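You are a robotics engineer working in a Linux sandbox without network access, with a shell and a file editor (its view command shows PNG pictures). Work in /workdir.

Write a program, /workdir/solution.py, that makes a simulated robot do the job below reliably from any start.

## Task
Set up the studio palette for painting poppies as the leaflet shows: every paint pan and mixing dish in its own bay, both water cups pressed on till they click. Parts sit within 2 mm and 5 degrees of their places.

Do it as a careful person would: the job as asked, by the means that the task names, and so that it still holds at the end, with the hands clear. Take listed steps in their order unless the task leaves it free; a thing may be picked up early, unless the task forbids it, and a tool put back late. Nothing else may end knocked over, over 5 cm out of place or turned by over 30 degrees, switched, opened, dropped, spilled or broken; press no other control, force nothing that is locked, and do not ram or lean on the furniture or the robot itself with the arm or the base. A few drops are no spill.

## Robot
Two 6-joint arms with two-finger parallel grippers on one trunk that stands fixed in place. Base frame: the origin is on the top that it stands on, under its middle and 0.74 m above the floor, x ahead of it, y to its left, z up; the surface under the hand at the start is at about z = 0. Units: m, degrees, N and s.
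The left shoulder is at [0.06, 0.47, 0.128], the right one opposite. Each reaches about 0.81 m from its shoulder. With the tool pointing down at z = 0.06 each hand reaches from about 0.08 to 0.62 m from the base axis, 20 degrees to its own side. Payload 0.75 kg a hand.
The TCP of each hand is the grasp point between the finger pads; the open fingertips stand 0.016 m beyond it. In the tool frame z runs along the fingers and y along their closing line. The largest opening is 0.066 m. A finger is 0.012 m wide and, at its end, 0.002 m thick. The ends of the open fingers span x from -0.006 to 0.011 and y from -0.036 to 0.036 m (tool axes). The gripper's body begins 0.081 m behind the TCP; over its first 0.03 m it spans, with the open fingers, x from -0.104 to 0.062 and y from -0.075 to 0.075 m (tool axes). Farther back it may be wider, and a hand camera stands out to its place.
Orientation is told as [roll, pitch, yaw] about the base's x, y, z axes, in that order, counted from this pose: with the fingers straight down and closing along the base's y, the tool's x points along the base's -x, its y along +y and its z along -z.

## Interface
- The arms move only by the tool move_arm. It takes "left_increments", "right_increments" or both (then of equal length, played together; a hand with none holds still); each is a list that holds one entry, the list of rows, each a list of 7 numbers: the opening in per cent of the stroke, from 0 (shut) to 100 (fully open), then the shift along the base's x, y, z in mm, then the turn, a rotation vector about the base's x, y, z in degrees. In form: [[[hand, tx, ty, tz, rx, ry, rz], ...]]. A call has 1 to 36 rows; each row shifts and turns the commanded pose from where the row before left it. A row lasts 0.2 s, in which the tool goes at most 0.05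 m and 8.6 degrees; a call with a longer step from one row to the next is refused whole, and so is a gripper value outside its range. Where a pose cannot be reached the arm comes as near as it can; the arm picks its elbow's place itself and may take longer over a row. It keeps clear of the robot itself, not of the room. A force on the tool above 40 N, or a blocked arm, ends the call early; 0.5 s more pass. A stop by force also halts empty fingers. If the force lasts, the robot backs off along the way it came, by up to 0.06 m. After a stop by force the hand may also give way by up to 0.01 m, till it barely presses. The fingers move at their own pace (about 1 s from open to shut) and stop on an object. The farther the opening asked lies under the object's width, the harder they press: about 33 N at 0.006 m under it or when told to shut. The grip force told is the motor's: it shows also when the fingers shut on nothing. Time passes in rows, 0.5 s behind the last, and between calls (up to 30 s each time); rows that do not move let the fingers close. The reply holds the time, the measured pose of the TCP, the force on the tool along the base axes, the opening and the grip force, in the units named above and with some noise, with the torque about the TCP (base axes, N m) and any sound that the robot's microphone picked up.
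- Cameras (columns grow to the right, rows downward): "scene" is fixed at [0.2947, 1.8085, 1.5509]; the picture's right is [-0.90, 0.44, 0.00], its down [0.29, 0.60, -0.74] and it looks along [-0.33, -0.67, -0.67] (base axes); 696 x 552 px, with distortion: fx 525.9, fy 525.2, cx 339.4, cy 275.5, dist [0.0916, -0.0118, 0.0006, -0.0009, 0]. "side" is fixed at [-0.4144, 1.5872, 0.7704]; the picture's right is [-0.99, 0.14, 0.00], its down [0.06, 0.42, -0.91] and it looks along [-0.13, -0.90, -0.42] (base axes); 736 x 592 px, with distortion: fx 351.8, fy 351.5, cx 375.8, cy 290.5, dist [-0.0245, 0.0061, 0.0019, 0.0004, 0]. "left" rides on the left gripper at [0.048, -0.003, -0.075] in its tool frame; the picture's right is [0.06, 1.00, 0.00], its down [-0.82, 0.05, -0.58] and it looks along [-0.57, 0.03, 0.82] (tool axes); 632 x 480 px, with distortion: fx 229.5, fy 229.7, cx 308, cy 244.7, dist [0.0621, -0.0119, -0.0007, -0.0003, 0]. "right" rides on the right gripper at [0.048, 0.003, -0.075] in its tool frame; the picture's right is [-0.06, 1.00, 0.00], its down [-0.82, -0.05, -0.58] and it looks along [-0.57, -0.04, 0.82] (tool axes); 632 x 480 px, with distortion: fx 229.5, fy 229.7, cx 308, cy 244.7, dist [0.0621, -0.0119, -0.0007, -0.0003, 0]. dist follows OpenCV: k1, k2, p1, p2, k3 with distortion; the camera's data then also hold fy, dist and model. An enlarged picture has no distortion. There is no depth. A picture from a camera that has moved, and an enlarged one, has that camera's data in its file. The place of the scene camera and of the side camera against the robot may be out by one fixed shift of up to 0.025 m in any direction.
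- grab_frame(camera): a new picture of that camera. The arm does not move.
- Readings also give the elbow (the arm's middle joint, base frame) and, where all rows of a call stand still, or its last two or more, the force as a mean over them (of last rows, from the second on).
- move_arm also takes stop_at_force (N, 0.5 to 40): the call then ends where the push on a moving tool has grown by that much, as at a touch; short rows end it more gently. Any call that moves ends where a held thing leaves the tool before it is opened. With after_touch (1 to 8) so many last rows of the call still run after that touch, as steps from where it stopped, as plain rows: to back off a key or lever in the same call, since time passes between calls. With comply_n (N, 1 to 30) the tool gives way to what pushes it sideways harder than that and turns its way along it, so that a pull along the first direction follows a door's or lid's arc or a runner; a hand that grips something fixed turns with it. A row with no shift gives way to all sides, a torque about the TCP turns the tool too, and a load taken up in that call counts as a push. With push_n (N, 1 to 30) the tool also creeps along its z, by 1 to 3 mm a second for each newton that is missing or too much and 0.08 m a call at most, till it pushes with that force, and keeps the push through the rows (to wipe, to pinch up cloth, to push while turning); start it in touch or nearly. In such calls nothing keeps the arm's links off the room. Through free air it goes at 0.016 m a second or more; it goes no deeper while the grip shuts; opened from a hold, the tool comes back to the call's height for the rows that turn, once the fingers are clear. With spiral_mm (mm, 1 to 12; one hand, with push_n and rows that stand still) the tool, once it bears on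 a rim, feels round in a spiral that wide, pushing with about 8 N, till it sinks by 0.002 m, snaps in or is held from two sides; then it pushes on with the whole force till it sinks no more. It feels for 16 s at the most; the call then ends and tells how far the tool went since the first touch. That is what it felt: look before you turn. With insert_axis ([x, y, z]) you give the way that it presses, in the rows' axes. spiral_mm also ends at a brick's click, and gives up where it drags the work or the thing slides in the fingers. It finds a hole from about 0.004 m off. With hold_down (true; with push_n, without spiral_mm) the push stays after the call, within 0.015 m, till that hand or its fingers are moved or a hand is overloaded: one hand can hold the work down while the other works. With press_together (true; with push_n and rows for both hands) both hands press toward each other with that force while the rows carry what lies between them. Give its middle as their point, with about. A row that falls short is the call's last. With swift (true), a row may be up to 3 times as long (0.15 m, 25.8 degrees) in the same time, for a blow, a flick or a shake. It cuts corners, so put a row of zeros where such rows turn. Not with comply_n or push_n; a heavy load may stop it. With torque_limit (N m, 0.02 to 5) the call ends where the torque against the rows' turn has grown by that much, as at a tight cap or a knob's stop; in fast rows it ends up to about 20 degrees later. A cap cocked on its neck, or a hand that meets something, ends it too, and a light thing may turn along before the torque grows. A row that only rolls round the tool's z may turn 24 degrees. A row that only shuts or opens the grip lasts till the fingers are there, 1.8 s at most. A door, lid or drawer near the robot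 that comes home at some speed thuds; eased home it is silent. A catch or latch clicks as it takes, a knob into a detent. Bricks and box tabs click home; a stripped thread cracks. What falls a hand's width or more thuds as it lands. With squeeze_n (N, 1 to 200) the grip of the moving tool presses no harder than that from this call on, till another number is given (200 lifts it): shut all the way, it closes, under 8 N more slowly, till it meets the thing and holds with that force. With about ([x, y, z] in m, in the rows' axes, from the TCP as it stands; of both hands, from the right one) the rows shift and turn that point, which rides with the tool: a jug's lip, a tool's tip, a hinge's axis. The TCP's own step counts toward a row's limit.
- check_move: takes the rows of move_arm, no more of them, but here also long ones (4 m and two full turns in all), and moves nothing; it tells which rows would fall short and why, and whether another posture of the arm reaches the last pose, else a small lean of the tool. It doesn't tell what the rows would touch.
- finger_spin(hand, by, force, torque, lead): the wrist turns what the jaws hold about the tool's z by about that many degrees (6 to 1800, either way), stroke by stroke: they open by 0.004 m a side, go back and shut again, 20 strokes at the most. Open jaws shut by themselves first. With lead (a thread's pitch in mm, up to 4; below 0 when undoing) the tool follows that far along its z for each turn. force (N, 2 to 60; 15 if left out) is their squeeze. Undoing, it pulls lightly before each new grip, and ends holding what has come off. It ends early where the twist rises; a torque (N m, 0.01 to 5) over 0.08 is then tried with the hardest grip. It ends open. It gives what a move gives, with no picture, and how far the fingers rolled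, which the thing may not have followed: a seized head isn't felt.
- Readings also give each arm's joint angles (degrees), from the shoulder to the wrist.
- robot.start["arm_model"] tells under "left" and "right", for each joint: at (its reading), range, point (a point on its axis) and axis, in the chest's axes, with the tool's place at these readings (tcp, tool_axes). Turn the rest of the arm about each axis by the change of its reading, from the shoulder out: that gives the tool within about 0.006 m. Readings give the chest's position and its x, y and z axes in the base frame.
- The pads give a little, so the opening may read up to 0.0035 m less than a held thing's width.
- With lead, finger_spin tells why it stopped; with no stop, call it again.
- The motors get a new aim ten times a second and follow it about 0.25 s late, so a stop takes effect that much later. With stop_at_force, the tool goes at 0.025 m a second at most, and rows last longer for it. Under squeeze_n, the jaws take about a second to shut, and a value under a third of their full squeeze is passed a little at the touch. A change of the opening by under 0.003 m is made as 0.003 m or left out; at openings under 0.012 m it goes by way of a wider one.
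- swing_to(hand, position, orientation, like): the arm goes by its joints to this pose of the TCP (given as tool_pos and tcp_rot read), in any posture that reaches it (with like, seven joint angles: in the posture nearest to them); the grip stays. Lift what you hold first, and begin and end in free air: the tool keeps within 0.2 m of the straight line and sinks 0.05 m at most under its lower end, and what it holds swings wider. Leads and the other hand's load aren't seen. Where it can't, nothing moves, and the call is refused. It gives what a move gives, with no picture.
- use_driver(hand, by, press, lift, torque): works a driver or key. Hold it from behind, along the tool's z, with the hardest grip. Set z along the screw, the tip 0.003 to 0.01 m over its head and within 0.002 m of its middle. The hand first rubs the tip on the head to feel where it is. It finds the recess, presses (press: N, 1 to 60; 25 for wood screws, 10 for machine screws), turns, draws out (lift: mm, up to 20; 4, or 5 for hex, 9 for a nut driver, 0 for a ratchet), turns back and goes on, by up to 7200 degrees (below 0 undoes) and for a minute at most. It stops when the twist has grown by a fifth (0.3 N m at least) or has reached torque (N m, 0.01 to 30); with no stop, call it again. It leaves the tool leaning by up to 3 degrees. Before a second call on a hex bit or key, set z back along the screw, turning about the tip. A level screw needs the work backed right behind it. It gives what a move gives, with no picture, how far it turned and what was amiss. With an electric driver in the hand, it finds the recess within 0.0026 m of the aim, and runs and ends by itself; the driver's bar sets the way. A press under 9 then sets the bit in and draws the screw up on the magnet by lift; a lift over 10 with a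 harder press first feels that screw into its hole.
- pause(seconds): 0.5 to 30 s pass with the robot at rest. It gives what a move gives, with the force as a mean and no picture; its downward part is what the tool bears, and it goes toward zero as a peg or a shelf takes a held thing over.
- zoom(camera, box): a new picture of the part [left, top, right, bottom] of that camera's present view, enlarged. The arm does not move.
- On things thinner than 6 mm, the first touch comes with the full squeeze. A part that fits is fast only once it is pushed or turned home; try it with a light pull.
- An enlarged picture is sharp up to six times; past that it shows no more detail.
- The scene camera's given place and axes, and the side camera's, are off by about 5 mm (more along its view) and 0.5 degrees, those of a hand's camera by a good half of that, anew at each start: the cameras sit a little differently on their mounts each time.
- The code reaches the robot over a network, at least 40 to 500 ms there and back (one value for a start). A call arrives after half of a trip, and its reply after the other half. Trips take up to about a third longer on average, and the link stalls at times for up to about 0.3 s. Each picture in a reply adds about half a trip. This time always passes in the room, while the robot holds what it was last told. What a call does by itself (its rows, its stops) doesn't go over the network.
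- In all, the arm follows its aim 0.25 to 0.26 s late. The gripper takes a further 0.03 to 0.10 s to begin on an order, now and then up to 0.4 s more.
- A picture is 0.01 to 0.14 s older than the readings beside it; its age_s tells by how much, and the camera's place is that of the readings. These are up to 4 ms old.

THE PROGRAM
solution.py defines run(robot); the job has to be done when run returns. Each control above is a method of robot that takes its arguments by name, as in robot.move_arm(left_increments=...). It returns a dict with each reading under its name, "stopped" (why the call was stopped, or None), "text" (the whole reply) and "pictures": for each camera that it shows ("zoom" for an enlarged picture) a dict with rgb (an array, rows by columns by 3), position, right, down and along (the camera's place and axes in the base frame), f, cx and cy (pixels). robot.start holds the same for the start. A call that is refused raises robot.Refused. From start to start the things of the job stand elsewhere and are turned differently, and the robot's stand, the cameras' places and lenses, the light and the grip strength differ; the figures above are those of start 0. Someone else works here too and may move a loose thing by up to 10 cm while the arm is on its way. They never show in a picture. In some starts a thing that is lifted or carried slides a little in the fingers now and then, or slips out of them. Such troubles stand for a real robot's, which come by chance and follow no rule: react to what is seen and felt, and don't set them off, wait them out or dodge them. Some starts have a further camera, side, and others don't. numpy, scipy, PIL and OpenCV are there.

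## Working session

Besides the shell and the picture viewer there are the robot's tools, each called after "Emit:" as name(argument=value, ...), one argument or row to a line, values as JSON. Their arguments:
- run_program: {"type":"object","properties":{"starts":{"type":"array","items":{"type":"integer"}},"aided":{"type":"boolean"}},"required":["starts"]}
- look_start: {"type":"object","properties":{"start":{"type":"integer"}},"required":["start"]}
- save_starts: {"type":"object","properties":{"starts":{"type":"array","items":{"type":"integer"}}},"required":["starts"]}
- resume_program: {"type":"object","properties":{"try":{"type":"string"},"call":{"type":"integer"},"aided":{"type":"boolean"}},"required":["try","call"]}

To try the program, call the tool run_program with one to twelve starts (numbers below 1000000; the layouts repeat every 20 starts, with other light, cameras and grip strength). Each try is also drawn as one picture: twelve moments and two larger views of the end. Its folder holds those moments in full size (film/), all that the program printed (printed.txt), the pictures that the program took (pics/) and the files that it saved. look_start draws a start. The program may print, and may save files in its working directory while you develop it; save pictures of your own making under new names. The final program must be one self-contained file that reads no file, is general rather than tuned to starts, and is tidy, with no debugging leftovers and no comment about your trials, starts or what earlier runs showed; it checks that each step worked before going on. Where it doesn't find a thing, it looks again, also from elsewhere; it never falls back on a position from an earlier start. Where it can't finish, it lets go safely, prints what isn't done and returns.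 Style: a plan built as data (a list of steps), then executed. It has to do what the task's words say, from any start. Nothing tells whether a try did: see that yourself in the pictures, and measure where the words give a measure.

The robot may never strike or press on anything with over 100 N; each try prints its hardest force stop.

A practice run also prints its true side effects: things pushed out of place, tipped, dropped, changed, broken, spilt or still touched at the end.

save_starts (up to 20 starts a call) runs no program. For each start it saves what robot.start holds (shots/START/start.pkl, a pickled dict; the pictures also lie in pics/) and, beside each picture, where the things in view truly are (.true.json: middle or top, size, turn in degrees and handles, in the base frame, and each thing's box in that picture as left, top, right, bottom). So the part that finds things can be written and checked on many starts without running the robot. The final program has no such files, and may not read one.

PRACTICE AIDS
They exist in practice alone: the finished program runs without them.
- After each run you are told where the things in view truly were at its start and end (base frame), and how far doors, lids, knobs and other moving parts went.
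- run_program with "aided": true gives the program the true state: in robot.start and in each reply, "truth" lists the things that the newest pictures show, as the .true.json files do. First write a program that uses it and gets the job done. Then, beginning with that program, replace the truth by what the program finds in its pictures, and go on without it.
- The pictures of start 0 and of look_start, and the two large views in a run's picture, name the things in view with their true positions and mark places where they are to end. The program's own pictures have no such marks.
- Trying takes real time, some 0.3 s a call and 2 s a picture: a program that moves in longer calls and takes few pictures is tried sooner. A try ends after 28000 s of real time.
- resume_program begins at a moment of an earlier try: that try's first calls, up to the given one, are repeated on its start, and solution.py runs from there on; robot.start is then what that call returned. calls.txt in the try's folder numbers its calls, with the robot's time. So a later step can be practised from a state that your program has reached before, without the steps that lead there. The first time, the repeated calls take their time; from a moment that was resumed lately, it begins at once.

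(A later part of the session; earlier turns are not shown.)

View /workdir/v/a.png

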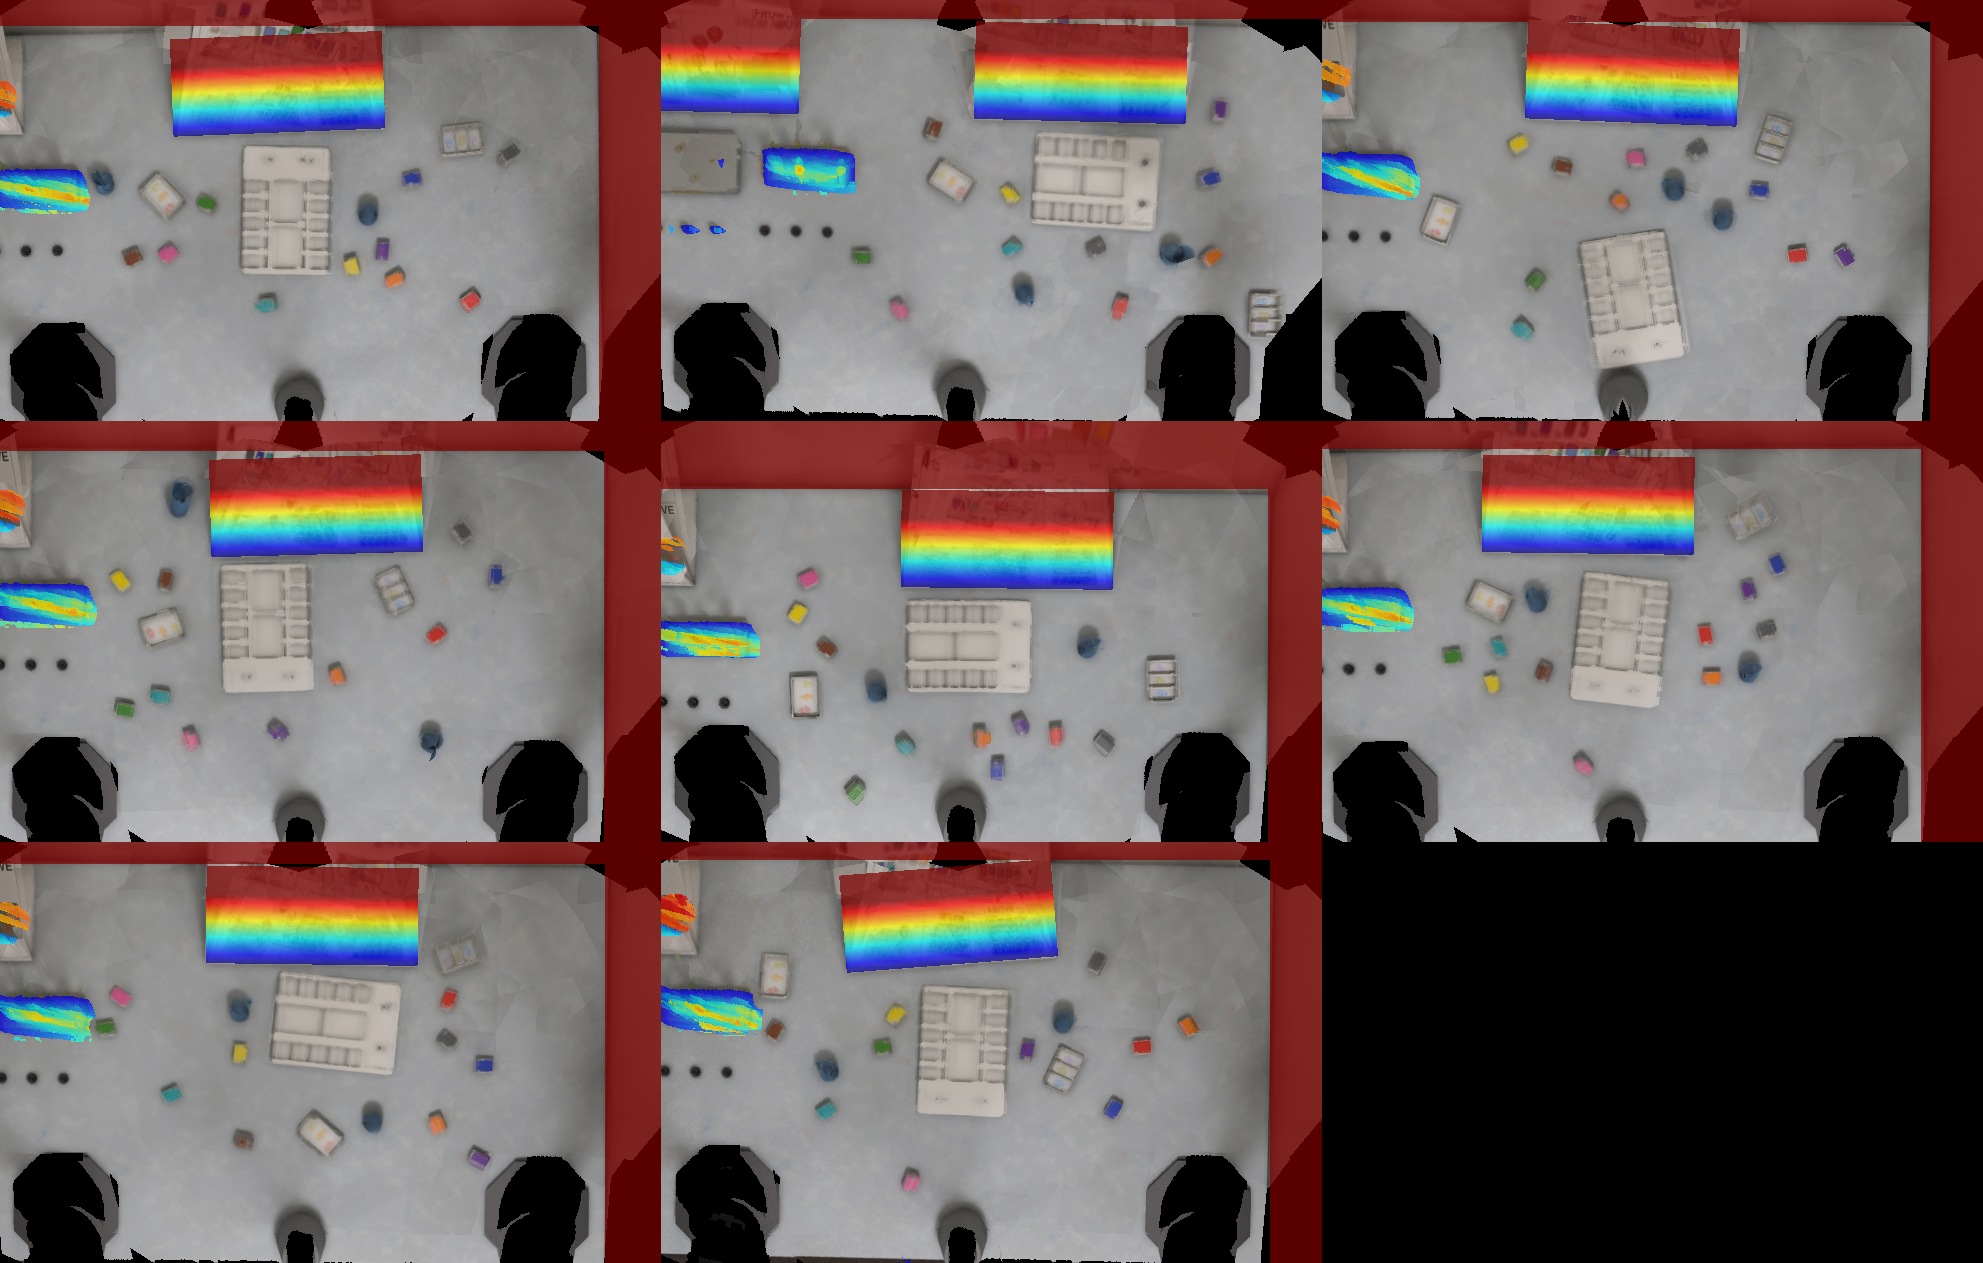

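```bash
cd /workdir/dev; ls; wc -l p*.py; cat p1_geom.py p2_vision.py
```

```text
005_start11.pkl
005_start6.pkl
005_start8.pkl
an2.py
an3.py
an4.py
an5.py
an6.py
base0.py
build.sh
cal2.py
cal_pal.py
charts.pkl
e1.py
e2.py
e3.py
e4.py
e5.py
e6.py
e7.py
e8.py
e9.py
ecommon.py
fixed.pkl
laymap.py
layouts.pkl
lib.py
logwrap.py
mont.py
p1_geom.py
p2_vision.py
p3_things.py
p4_arm.py
p5_chart.py
palviews.pkl
sights_005_start11.pkl
sights_005_start6.pkl
sights_005_start8.pkl
sights_008_start8.pkl
t1.py
t10.py
t11.py
t12.py
t13.py
t14.py
t2.py
t3.py
t4.py
t5.py
t6.py
t7.py
t8.py
t9.py
vis0.py
  125 p1_geom.py
  202 p2_vision.py
  131 p3_things.py
  163 p4_arm.py
  187 p5_chart.py
  808 total
import itertools
import math

import cv2
import numpy as np
from scipy import ndimage
from scipy.optimize import least_squares, linear_sum_assignment
from scipy.spatial.transform import Rotation

MM = 0.001
DEG = math.pi / 180


# ---------------------------------------------------------------- poses and kinematics

def frame(turn=np.eye(3), place=(0, 0, 0)):
    pose = np.eye(4)
    pose[:3, :3], pose[:3, 3] = turn, place
    return pose


def shift(x=0.0, y=0.0, z=0.0):
    return frame(place=(x, y, z))


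def rx(angle):
    c, s = math.cos(angle), math.sin(angle)
    return np.array([[1, 0, 0], [0, c, -s], [0, s, c]])


def ry(angle):
    c, s = math.cos(angle), math.sin(angle)
    return np.array([[c, 0, s], [0, 1, 0], [-s, 0, c]])


def rz(angle):
    c, s = math.cos(angle), math.sin(angle)
    return np.array([[c, -s, 0], [s, c, 0], [0, 0, 1]])


def level(x, y, yaw, z=0.0):
    return frame(rz(yaw), (x, y, z))


def inverse(pose):
    return frame(pose[:3, :3].T, -pose[:3, :3].T @ pose[:3, 3])


def apply(pose, points):
    return np.asarray(points) @ pose[:3, :3].T + pose[:3, 3]


def from_vector(vector):
    return frame(Rotation.from_rotvec(vector[3:]).as_matrix(), vector[:3])


def to_vector(pose):
    return np.r_[pose[:3, 3], Rotation.from_matrix(pose[:3, :3]).as_rotvec()]


def yaw_of(pose):
    return math.atan2(pose[1, 0], pose[0, 0])


def lean_of(pose):
    return math.acos(min(1.0, pose[2, 2]))


def wrap(angle, period=2 * math.pi):
    return (angle + period / 2) % period - period / 2


def apart(a, b):
    """Distance of two poses across the table."""
    return math.hypot(a[0, 3] - b[0, 3], a[1, 3] - b[1, 3])


def between(a, b, step, turn):
    """Poses along the straight way from a (left out) to b."""
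    way = b[:3, 3] - a[:3, 3]
    spin = Rotation.from_matrix(b[:3, :3] @ a[:3, :3].T).as_rotvec()
    count = max(1, math.ceil(np.linalg.norm(way) / step), math.ceil(np.linalg.norm(spin) / turn))
    return [frame(Rotation.from_rotvec(spin * k / count).as_matrix() @ a[:3, :3], a[:3, 3] + way * k / count)
            for k in range(1, count + 1)]


DOWN = np.diag([-1.0, 1.0, -1.0])


def facing(yaw, tilt=0.0, roll=0.0):
    """Tool axes with the camera looking along yaw, and the fingertips swung that way by tilt."""
    return rz(yaw) @ ry(-tilt) @ rx(roll) @ DOWN


SHOULDER = {"left": np.array([0.06, 0.47, 0.128]), "right": np.array([0.06, -0.47, 0.128])}
UPPER_ARM, FOREARM, WRIST_TO_TCP = np.array([0.05955, 0.0, 0.3]), 0.3, 0.1997


def skeleton(side, q):
    """Elbow, wrist and tool pose at the joint angles q."""
    upper = rz(q[0]) @ ry(q[1])
    elbow = SHOULDER[side] + upper @ UPPER_ARM
    fore = upper @ ry(q[2])
    wrist = elbow + FOREARM * fore[:, 2]
    hand = fore @ rz(q[3]) @ ry(q[4]) @ rz(q[5])
    return elbow, wrist, frame(hand, wrist + WRIST_TO_TCP * hand[:, 2])


def tool_at(side, q):
    return skeleton(side, q)[2]


def joints_for(side, pose):
    """Joint angles, elbow up, for a tool pose; the arm is taken as stretched where the pose is too far."""
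    wrist = pose[:3, 3] - WRIST_TO_TCP * pose[:3, 2] - SHOULDER[side]
    out = math.hypot(wrist[0], wrist[1])
    upper, span = math.hypot(UPPER_ARM[0], UPPER_ARM[2]), math.hypot(out, wrist[2])
    line, kink = math.atan2(out, wrist[2]), math.atan2(UPPER_ARM[0], UPPER_ARM[2])
    first = line - math.acos(min(1.0, (upper ** 2 + span ** 2 - FOREARM ** 2) / (2 * upper * span)))
    second = line + math.acos(max(-1.0, min(1.0, (FOREARM ** 2 + span ** 2 - upper ** 2) / (2 * FOREARM * span))))
    waist = math.atan2(wrist[1], wrist[0])
    hand = (rz(waist) @ ry(second)).T @ pose[:3, :3]
    return np.array([waist, first - kink, second - first + kink, math.atan2(hand[1, 2], hand[0, 2]),
                     math.acos(max(-1.0, min(1.0, hand[2, 2]))), math.atan2(hand[2, 1], -hand[2, 0])])


# ---------------------------------------------------------------- pictures

FAINT = 0.012


class View:
    """One picture of a hand camera, with the best estimate of where the camera was."""

    def __init__(self, picture, masked=True):
        self.rgb = picture["rgb"].astype(np.float32)
        self.height, self.width = self.rgb.shape[:2]
        self.focal = np.array([picture["f"], picture.get("fy", picture["f"])])
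        self.centre = np.array([picture["cx"], picture["cy"]])
        self.dist = np.array(picture.get("dist", np.zeros(5)), float)
        u, _, v = np.linalg.svd(np.array([picture["right"], picture["down"], picture["along"]]).T)
        self.told = frame(u @ v, picture["position"])
        self.pose = self.told
        self.tool = self.joints = self.tint = None
        self.colour = np.log(self.rgb + 8)
        self.light = np.log(self.rgb.mean(2) + 8)
        self.clear = ~robot_in(self.rgb) if masked else np.ones(self.light.shape, bool)

    def pixels(self, points):
        return self.project(apply(inverse(self.pose), points))

    def project(self, local):
        depth = np.maximum(local[..., 2], 1e-3)
        x, y = np.clip(local[..., 0] / depth, -2, 2), np.clip(local[..., 1] / depth, -2, 2)
        k1, k2, p1, p2 = self.dist[:4]
        r2 = x * x + y * y
        bend = 1 + k1 * np.minimum(r2, 4) + k2 * np.minimum(r2, 4) ** 2
        bent = np.stack([x * bend + 2 * p1 * x * y + p2 * (r2 + 2 * x * x),
                         y * bend + p1 * (r2 + 2 * y * y) + 2 * p2 * x * y], -1)
        return np.where(local[..., 2:] > 1e-3, bent * self.focal + self.centre, -1e4)

    def shows(self, pixels, border=4):
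        """Which of these pixels lie in the picture and are not hidden by the robot."""
        seen = ((pixels[..., 0] >= border) & (pixels[..., 0] < self.width - border - 1)
                & (pixels[..., 1] >= border) & (pixels[..., 1] < self.height - border - 1))
        seen[seen] = self.clear[pixels[seen][:, 1].astype(int), pixels[seen][:, 0].astype(int)]
        return seen

    def scale_at(self, point):
        """Pixels to the metre at that point."""
        return self.focal[0] / max(0.02, apply(inverse(self.pose), point)[2])

    def flatten(self, image, plane, half, step):
        """The image as seen from straight above the plane (rows along its y), and where it is valid."""
        xs, ys = (np.arange(-round(h / step), round(h / step) + 1) * step for h in half)
        grid = np.stack([*np.meshgrid(xs, ys), np.zeros((len(ys), len(xs)))], -1)
        pixels = self.pixels(apply(plane, grid)).astype(np.float32)
        blur = 0.4 * step * self.scale_at(plane[:3, 3])
        if blur > 0.5:
            image = cv2.GaussianBlur(image, (0, 0), min(blur, 8))
        return sample(image, pixels), self.shows(pixels, 1)


def robot_in(rgb):
    """The black areas that reach in from the picture's border."""
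    soft = cv2.GaussianBlur(rgb, (0, 0), 1.5)
    black = (soft.max(2) < 0.36 * np.percentile(soft.max(2), 90)) & (np.ptp(soft, axis=2) < 0.45 * soft.max(2))
    rest = ndimage.binary_fill_holes(~ndimage.binary_opening(black, np.ones((5, 5))))
    return cv2.dilate((~rest).astype(np.uint8), np.ones((9, 9), np.uint8)) > 0


def hue(colour):
    """The part of a logarithmic colour that shadows leave alone."""
    return colour - colour.mean(-1, keepdims=True)


def sample(image, pixels):
    pixels = pixels.astype(np.float32)
    return cv2.remap(image, pixels[..., 0], pixels[..., 1], cv2.INTER_LINEAR, borderMode=cv2.BORDER_REPLICATE)


class Outline:
    """Points on level edges of a thing, each with the direction in which the picture gets brighter.

    Points marked as ridges lie on thin bright lines instead.
    """

    def __init__(self, points, normals, ridges=False):
        self.points, self.normals = np.array(points, float), np.array(normals, float)
        self.ridges = np.broadcast_to(ridges, len(self.points))

    def __add__(self, other):
        return Outline(np.r_[self.points, other.points], np.r_[self.normals, other.normals],
                       np.r_[self.ridges, other.ridges])

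    def only(self, keep):
        return Outline(self.points[keep], self.normals[keep], self.ridges[keep])

    def cells(self, step):
        return math.ceil(np.linalg.norm(self.points[:, :2], axis=1).max() / step) + 1


def rectangle(size, z, step, trim, centre=(0.0, 0.0), outward=1, ridge=False):
    points, normals = [], []
    for axis, sign in itertools.product((0, 1), (1, -1)):
        reach = size[1 - axis] / 2 - trim
        for along in np.linspace(-reach, reach, int(2 * reach / step) + 1):
            point, normal = np.array([*centre, z]), np.zeros(3)
            point[axis] += sign * size[axis] / 2
            point[1 - axis] += along
            normal[axis] = sign * outward
            points.append(point)
            normals.append(normal)
    return Outline(points, normals, ridge)


def circle(radius, z, count, centre=(0.0, 0.0), outward=1):
    angles = np.arange(count) * 2 * math.pi / count
    normals = np.stack([np.cos(angles), np.sin(angles), np.zeros(count)], 1)
    return Outline(normals * radius + [*centre, z], normals * outward)


def edge_offsets(image, pixels, across, reach, ridges, width):
    """Along each direction, the offset and strength of the best rise, or of the best ridge of that width."""
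    spare = math.ceil(reach + 3 + 2 * width * ridges.any())
    offsets = np.arange(-spare, spare + 0.1, 0.5)
    lines = pixels[:, None] + offsets[None, :, None] * across[:, None]
    along = np.stack([-across[:, 1], across[:, 0]], 1)[:, None]
    profile = sum(sample(image, lines + k * along) for k in (-2, -1, 0, 1, 2)) / 5
    response, sigma = 2 * ndimage.gaussian_filter1d(profile, 1.8, axis=1, order=1), max(2.0, width)
    response[ridges] = -ndimage.gaussian_filter1d(profile[ridges], sigma, axis=1, order=2, truncate=5) * sigma ** 2
    inside = np.abs(offsets) <= reach + 0.5
    response, offsets = response[:, inside], offsets[inside]
    best = np.argmax(response * np.exp(-0.5 * (offsets / reach) ** 2), 1).clip(1, len(offsets) - 2)
    before, peak, after = (response[np.arange(len(best)), best + k] for k in (-1, 0, 1))
    return offsets[best] + np.clip(0.25 * (before - after) / np.minimum(before - 2 * peak + after, -1e-9), -0.5, 0.5), peak


class Fit:
    """A pose found in a picture: how many outline points were in view and which share of them it met."""

    def __init__(self, pose, count=0, share=0.0):
        self.pose, self.count, self.share = pose, count, share


def track(view, image, outline, pose, slack, reaches):
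    """Pull the outline onto the picture's edges; slack says how far each of the six coordinates may stray."""
    camera, expected = inverse(view.pose), pose
    scale, slack = view.scale_at(pose[:3, 3]), np.asarray(slack, float)
    nudges = [from_vector(1e-5 * axis) for axis in np.eye(6)]
    for reach in reaches:
        reach = max(1.5, reach * scale)
        pixels, ahead, aside = (view.project(apply(camera @ pose, outline.points + extra))
                                for extra in (0, 1e-4 * outline.normals, 1e-4 * np.cross([0, 0, 1], outline.normals)))
        seen = view.shows(pixels)
        if seen.sum() < 12:
            return Fit(pose)
        pixels, ahead, aside = pixels[seen], ahead[seen] - pixels[seen], aside[seen] - pixels[seen]
        across = np.stack([aside[:, 1], -aside[:, 0]], 1) / (np.linalg.norm(aside, axis=1, keepdims=True) + 1e-12)
        across *= np.sign((across * ahead).sum(1))[:, None]
        offsets, strength = edge_offsets(image, pixels, across, reach, outline.ridges[seen], 1.5 * MM * scale)
        edges, points = pixels + offsets[:, None] * across, outline.points[seen]
        noise = max(0.4, 0.12 * MM * scale, reach / 4)

        def misses(trial):
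            return ((view.project(apply(camera @ trial, points)) - edges) * across).sum(1)

        for _ in range(3):
            miss = misses(pose)
            slope = np.stack([(misses(pose @ nudge) - miss) / 1e-5 for nudge in nudges], 1)
            weight = (strength > FAINT) / (noise ** 2 + miss ** 2) * min(1.0, 60 / len(miss))
            stray = to_vector(inverse(expected) @ pose)
            pose = pose @ from_vector(-np.linalg.solve((slope.T * weight) @ slope + np.diag(slack ** -2),
                                                       (slope.T * weight) @ miss + stray / slack ** 2))
    met = (np.abs(misses(pose)) < max(0.8, 0.35 * MM * scale)) & (strength > FAINT)
    return Fit(pose, len(met), met.mean())


def slopes(flat, valid, soft):
    """Directions of the edges in a flattened image; strong edges count no more than clear ones."""
    flat = cv2.GaussianBlur(flat, (0, 0), 0.8)
    slope = np.stack([cv2.Sobel(flat, cv2.CV_32F, 1, 0), cv2.Sobel(flat, cv2.CV_32F, 0, 1)], -1) / 8
    return slope / (np.linalg.norm(slope, axis=2, keepdims=True) + soft) * valid[..., None]


def matches(flat, valid, outline, step, turns, keep):
    """Where in a flattened image the outline meets most edges: (share met, level pose about the image's middle)."""
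    field, cells = slopes(flat, valid, 0.03).astype(np.float32), outline.cells(step)
    scores = []
    for turn in turns:
        stamp = np.zeros((2 * cells + 1, 2 * cells + 1, 2), np.float32)
        spots = np.round(outline.points @ rz(turn).T / step).astype(int) + cells
        np.add.at(stamp, (spots[:, 1], spots[:, 0]), (outline.normals @ rz(turn).T)[:, :2])
        scores.append(cv2.matchTemplate(field, stamp, cv2.TM_CCORR) / len(spots))
    best, turn = np.max(scores, 0), np.take(turns, np.argmax(scores, 0))
    peaks = np.argwhere(best == ndimage.maximum_filter(best, 7))
    return [(best[row, column], level((column - best.shape[1] // 2) * step, (row - best.shape[0] // 2) * step,
                                      turn[row, column]))
            for row, column in peaks[np.argsort(-best[tuple(peaks.T)])[:keep]]]


def search(view, image, outline, around, half, step, turns, keep):
    """The poses within half of around, turned by one of turns, at which the outline best meets the picture."""
    plane = around @ shift(z=outline.points[:, 2].mean())
    flat, valid = view.flatten(image, plane, [h + outline.cells(step) * step for h in half], step)
    return [around @ pose for _, pose in matches(flat, valid, outline, step, turns, keep)]
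```

```bash
cd /workdir/dev; cat p3_things.py p4_arm.py
```

```text
# ---------------------------------------------------------------- the palette and its parts

PALETTE_SIZE, PALETTE_TOP, BAY_FLOOR = (0.246, 0.176), 0.013, 0.007
PEG_RADIUS, PEG_TOP = 0.006, 0.020
LOOSE = [0.05, 0.05, 0.05, 0.2, 0.2, 0.2]
LYING = [0.02, 0.02, 0.5 * MM, 0.15 * DEG, 0.15 * DEG, 0.2]


class Part:
    """A loose part. Its origin is the middle of its underside; place is where that goes on the palette."""

    floor, tip, squeeze = BAY_FLOOR, 8.5 * MM, 25

    def __init__(self, name, place, colour):
        self.name, self.place, self.colour = name, place, np.array(colour)
        self.pose, self.seated = None, False

    def seat(self, palette):
        return palette @ shift(*self.place, self.floor)

    def top(self, pose):
        return apply(pose, [0, 0, self.size[2]])

    def width(self, turn):
        """Between the fingers of a hand that is turned so against the part."""
        return self.size[0] if turn % 180 == 90 else self.size[1]

    def image(self, view):
        return view.light

    def socket(self):
        """The edges of its empty place on the palette."""
        return rectangle(np.add(self.size[:2], MM), PALETTE_TOP, 3 * MM, 1.5 * MM, self.place)

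    def footprint(self):
        return np.array([[1, 1, 0], [1, -1, 0], [-1, -1, 0], [-1, 1, 0]]) * self.size / 2

    def outline(self, eye):
        return self.rim

    def fit(self, view, guesses, slack, reaches):
        """The best fit of its outline from these first guesses."""
        image = self.image(view)
        return max((track(view, image, self.outline(apply(inverse(guess), view.pose[:3, 3])), guess, slack, reaches)
                    for guess in guesses), key=lambda fit: fit.share)

    def find(self, view, near):
        """Where it lies flat, if that is within a finger's width of near."""
        guesses = search(view, self.image(view), self.rim, near, (0.014, 0.014), 0.7 * MM, self.askew, 3)
        return self.fit(view, guesses, LYING, [1.5 * MM, MM, 0.5 * MM])


class Pan(Part):
    size, turns, period = (0.026, 0.036, 0.016), (0, 90, 180, 270), 180
    rim, askew = rectangle((0.0228, 0.0328), 0.0161, MM, 2.5 * MM), np.arange(-15, 16, 3) * DEG

    def image(self, view):
        if np.linalg.norm(hue(self.colour)) < 0.1:
            return view.light
        return np.exp(-np.ptp(cv2.GaussianBlur(view.colour, (0, 0), 0.6) - view.tint, axis=2)).astype(np.float32)

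    def outline(self, eye):
        """The paint lies a little lower than the rim, which hides its near edges."""
        edges = self.rim.only(slice(None))
        edges.points[((eye - edges.points) * edges.normals).sum(1) < 0, 2] -= 0.6 * MM
        return edges


class Dish(Part):
    size, turns, period = (0.082, 0.056, 0.016), (0, 180), 360
    rim = (rectangle((0.077, 0.051), 0.0155, 1.5 * MM, 5 * MM)
           + rectangle((0.081, 0.055), 0.0155, 1.5 * MM, 6 * MM, outward=-1))
    askew = np.arange(-9, 10, 1.5) * DEG

    def __init__(self, name, place, colour, dividers=()):
        super().__init__(name, place, colour)
        self.walls = [-0.036, *dividers, 0.036]

    def outline(self, eye):
        """The rim, and as much of the bright floor as the walls leave in sight."""
        floor = rectangle((0.0704, 0.0443), 0.0043, 1.5 * MM, 2 * MM, outward=-1)
        over = floor.points + (eye - floor.points) * 0.012 / (eye[2] - 0.0043)
        seen = (np.digitize(over[:, 0], self.walls) == np.digitize(floor.points[:, 0], self.walls))
        return (rectangle((0.079, 0.053), 0.0154, 1.5 * MM, 5 * MM, ridge=True)
                + floor.only(seen & (np.abs(over[:, 1]) < 0.023)))


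class Cup(Part):
    size, turns, period = (0.042, 0.042, 0.038), tuple(range(0, 360, 15)), 15
    floor, tip = PALETTE_TOP, 21 * MM
    rim, askew = circle(0.01825, 0.0381, 90), [0.0]

    def socket(self):
        return circle(PEG_RADIUS, PEG_TOP, 24, self.place)

    def footprint(self):
        return circle(self.size[0] / 2, 0, 16).points


def palette_outline(parts):
    outline = rectangle(PALETTE_SIZE, PALETTE_TOP, 3 * MM, 12 * MM, outward=-1)
    return sum((part.socket() for part in parts if not part.seated), outline)


def find_palette(view, parts, around, half, turns):
    """The palette as the camera sees it, without trusting the camera's pose."""
    outline = palette_outline(parts)
    fits = [track(view, view.light, outline, guess, LOOSE, [6 * MM, 5 * MM, 4 * MM, 3 * MM, 2 * MM, MM])
            for guess in search(view, view.light, outline, around, half, 3 * MM, turns, 12)]
    return max(fits, key=lambda fit: fit.count * (fit.share - 0.5))


def leaflet_parts():
    """The parts in the leaflet's order; colours are logarithms of red, green and blue against the table's."""
    plain = [[0.10, -0.03, -0.07], [0.10, 0.01, -0.11], [0.07, 0.03, -0.10]]
    divided = [[-0.05, -0.01, 0.06], [0.07, 0.03, -0.10], [0.02, -0.02, 0.00]]
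    return [Pan("scarlet pan", (-0.099, 0.062), (0.22, -0.95, -1.09)),
            Pan("rose pan", (-0.063, 0.062), (0.24, -0.53, -0.15)),
            Pan("sienna pan", (-0.027, 0.062), (-0.38, -0.90, -1.26)),
            Pan("orange pan", (0.009, 0.062), (0.29, -0.35, -1.45)),
            Pan("lemon pan", (0.045, 0.062), (0.28, 0.14, -2.04)),
            Pan("grey pan", (-0.099, -0.062), (-0.60, -0.62, -0.61)),
            Pan("ultramarine pan", (-0.063, -0.062), (-1.09, -0.88, -0.06)),
            Pan("turquoise pan", (-0.027, -0.062), (-1.18, -0.09, -0.06)),
            Pan("sap green pan", (0.009, -0.062), (-0.81, -0.28, -1.09)),
            Pan("violet pan", (0.045, -0.062), (-0.48, -1.01, -0.20)),
            Dish("plain dish", (-0.0715, 0.0), plain),
            Dish("divided dish", (0.0175, 0.0), divided, dividers=(-0.0125, 0.0125)),
            Cup("first water cup", (0.095, 0.04), (-1.18, -0.93, -0.71)),
            Cup("second water cup", (0.095, -0.04), (-1.18, -0.93, -0.71))]

# ---------------------------------------------------------------- an arm

STROKE = 0.066


class Halted(Exception):
    """A move ended early."""


class Arm:
    """One arm, commanded in true poses: it makes up for its joints' errors and for their friction."""

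    def __init__(self, robot, side):
        self.robot, self.side = robot, side
        self.errors = np.zeros(6)
        self.base, self.mount = np.eye(4), np.eye(4)
        self.bias, self.sense = np.zeros(6), np.zeros(6)
        self.play = np.array([0.15, 0.8, 0.3, 0.35, 0.35, 0.35]) * DEG
        self.opening = STROKE
        self.read(robot.start)
        self.aim = self.reading
        self.camera = inverse(self.reading) @ View(robot.start["pictures"][side]).told

    def read(self, reply):
        self.reply = reply
        turn = Rotation.from_euler("xyz", reply[self.side + "_tcp_rot"], degrees=True).as_matrix() @ DOWN
        self.reading = frame(turn, reply[self.side + "_tool_pos"])
        self.joints = joints_for(self.side, self.reading)
        self.width = reply[self.side + "_gripper_width"]

    @property
    def pose(self):
        return self.tool(self.joints)

    def tool(self, q):
        """Where the tool truly is when the joints read q."""
        return self.base @ tool_at(self.side, q + self.errors)

    def solve(self, pose):
        """What the joints read when the tool truly is at that pose."""
        return joints_for(self.side, inverse(self.base) @ pose) - self.errors

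    def send(self, aims, **options):
        """Play these commanded poses, one to a row."""
        rows = []
        for aim in aims:
            for pose in between(self.aim, aim, 0.049, 8.4 * DEG):
                way = np.round((pose[:3, 3] - self.aim[:3, 3]) / MM, 1)
                spin = np.round(Rotation.from_matrix(pose[:3, :3] @ self.aim[:3, :3].T).as_rotvec(degrees=True), 1)
                self.aim = frame(Rotation.from_rotvec(spin, degrees=True).as_matrix() @ self.aim[:3, :3],
                                 self.aim[:3, 3] + way * MM)
                rows.append([round(100 * self.opening / STROKE, 1), *way.tolist(), *spin.tolist()])
        for first in range(0, len(rows), 36):
            self.read(self.robot.move_arm(**{self.side + "_increments": [rows[first:first + 36]]}, **options))
            if self.reply["stopped"]:
                self.aim, self.sense = self.reading, np.zeros(6)
                raise Halted(self.reply["stopped"])

    def follow(self, path, rest=0, learn=True, **options):
        """Run through joint readings, leading each joint by what its friction swallows."""
        last, aims, before = self.joints, [], self.sense
        start = self.joints
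        for q in path:
            self.sense = np.clip(self.sense + (q - last) / (0.5 * self.play), -1, 1)
            last = q
            aims.append(tool_at(self.side, last + self.bias + self.play * self.sense))
        self.send(aims + aims[-1:] * rest, **options)
        if learn:
            miss = last - self.joints
            turned = (self.sense * before < -0.9) & (np.abs(last - start) > 3 * self.play)
            growth = np.clip(0.15 * miss * self.sense, -0.2 * self.play, 0.2 * self.play) * turned
            self.play = np.clip(self.play + growth, 0.05 * DEG, 1.6 * DEG)
            self.bias = self.bias + miss - growth * self.sense

    def line(self, *poses, step=0.03, **options):
        path, last = [], self.pose
        for pose in poses:
            path += [self.solve(part) for part in between(last, pose, step, 200 * step * DEG)]
            last = pose
        self.follow(path, **options)

    def sweep(self, pose, **options):
        self.follow(joint_path(self.side, self.joints, self.solve(pose)), **options)

    def swing(self, pose):
        """Go to a pose by the robot's own means, after which its commanded pose is known."""
        angles = Rotation.from_matrix(pose[:3, :3] @ DOWN).as_euler("xyz", degrees=True)
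        self.read(self.robot.swing_to(hand=self.side, position=pose[:3, 3].tolist(), orientation=angles.tolist(),
                                      like=list(self.reply[self.side + "_joint angles"])))
        self.aim = self.reading if self.reply["stopped"] else pose

    def fingers(self, opening, **options):
        self.opening = min(STROKE, opening)
        self.send([self.aim], **options)

    def look(self, box=None):
        reply = (self.robot.grab_frame(camera=self.side) if box is None
                 else self.robot.zoom(camera=self.side, box=[float(edge) for edge in box]))
        view = View(reply["pictures"][self.side if box is None else "zoom"])
        view.joints = joints_for(self.side, view.told @ inverse(self.camera))
        return self.place(view)

    def place(self, view):
        view.tool = self.tool(view.joints)
        view.pose = view.tool @ self.camera @ self.mount
        return view

    def look_at(self, point, radius):
        """An enlarged picture that holds everything within radius of the point."""
        lens = self.robot.start["pictures"][self.side]
        height, width = lens["rgb"].shape[:2]
        local = apply(inverse(self.pose @ self.camera @ self.mount), point)
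        local[2] = max(local[2], 0.02)
        middle = local[:2] / local[2] * lens["f"] + [lens["cx"], lens["cy"]]
        tall = np.clip(radius * lens["f"] * np.linalg.norm(local) / local[2] ** 2, height / 10, height / 2.4)
        half = np.array([tall * width / height, tall])
        middle = np.clip(middle, half, [width, height] - half)
        return self.look([*(middle - half), *(middle + half)])

    def calibrate(self, sights, palette, doubt):
        """Fit the arm's stand, joint errors and camera mount to (joint readings, palette in the camera) pairs.

        The palette's pose may be out by doubt. Gives that pose anew, and each pair's misfit.
        """
        spread = np.r_[np.array([6, 6, 3]) * MM, np.array([0.3, 0.3, 1.5, 0.5, 0.5, 3, 3, 3]) * DEG,
                       [4 * MM] * 3, [0.3 * DEG] * 3, doubt, doubt, 3 * doubt]
        foot = shift(*SHOULDER[self.side])

        def unpack(z):
            x = z * spread
            return (foot @ from_vector(x[:6]) @ inverse(foot), np.r_[0, x[6:11]], from_vector(x[11:17]),
                    palette @ level(*x[17:]))

        def misfit(z):
            base, errors, mount, lying = unpack(z)
            rows = [z]
            for q, seen in sights:
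                miss = inverse(lying) @ base @ tool_at(self.side, q + errors) @ self.camera @ mount @ seen
                rows.append(to_vector(miss) / ([0.25 * MM] * 3 + [0.06 * DEG] * 3))
            return np.concatenate(rows)

        result = least_squares(misfit, least_squares(misfit, np.zeros(20)).x, loss="soft_l1", f_scale=2, max_nfev=20)
        self.base, self.errors, self.mount, lying = unpack(result.x)
        return lying, np.abs(result.fun[20:].reshape(-1, 6)).max(1)


def joint_path(side, start, end):
    a, b = tool_at(side, start), tool_at(side, end)
    swung = np.abs(end - start)
    count = max(1, math.ceil(np.linalg.norm(a[:3, 3] - b[:3, 3]) / 0.03), math.ceil(swung.max() / (6 * DEG)))
    return [start + (end - start) * k / count for k in range(1, count + 1)]


def aimed(wrist, target, yaw, aside, camera):
    """The tool pose with that wrist point whose camera has the target in its free field, aside of the middle."""
    sight, turn = rx(aside) @ np.array([-math.sin(8 * DEG), 0, math.cos(8 * DEG)]), facing(yaw)
    for _ in range(8):
        pose = frame(turn, wrist + WRIST_TO_TCP * turn[:, 2])
        way = target - (pose @ camera)[:3, 3]
        turn = Rotation.from_rotvec(0.6 * np.cross(turn @ sight, way / np.linalg.norm(way))).as_matrix() @ turn
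    return frame(turn, wrist + WRIST_TO_TCP * turn[:, 2])
```

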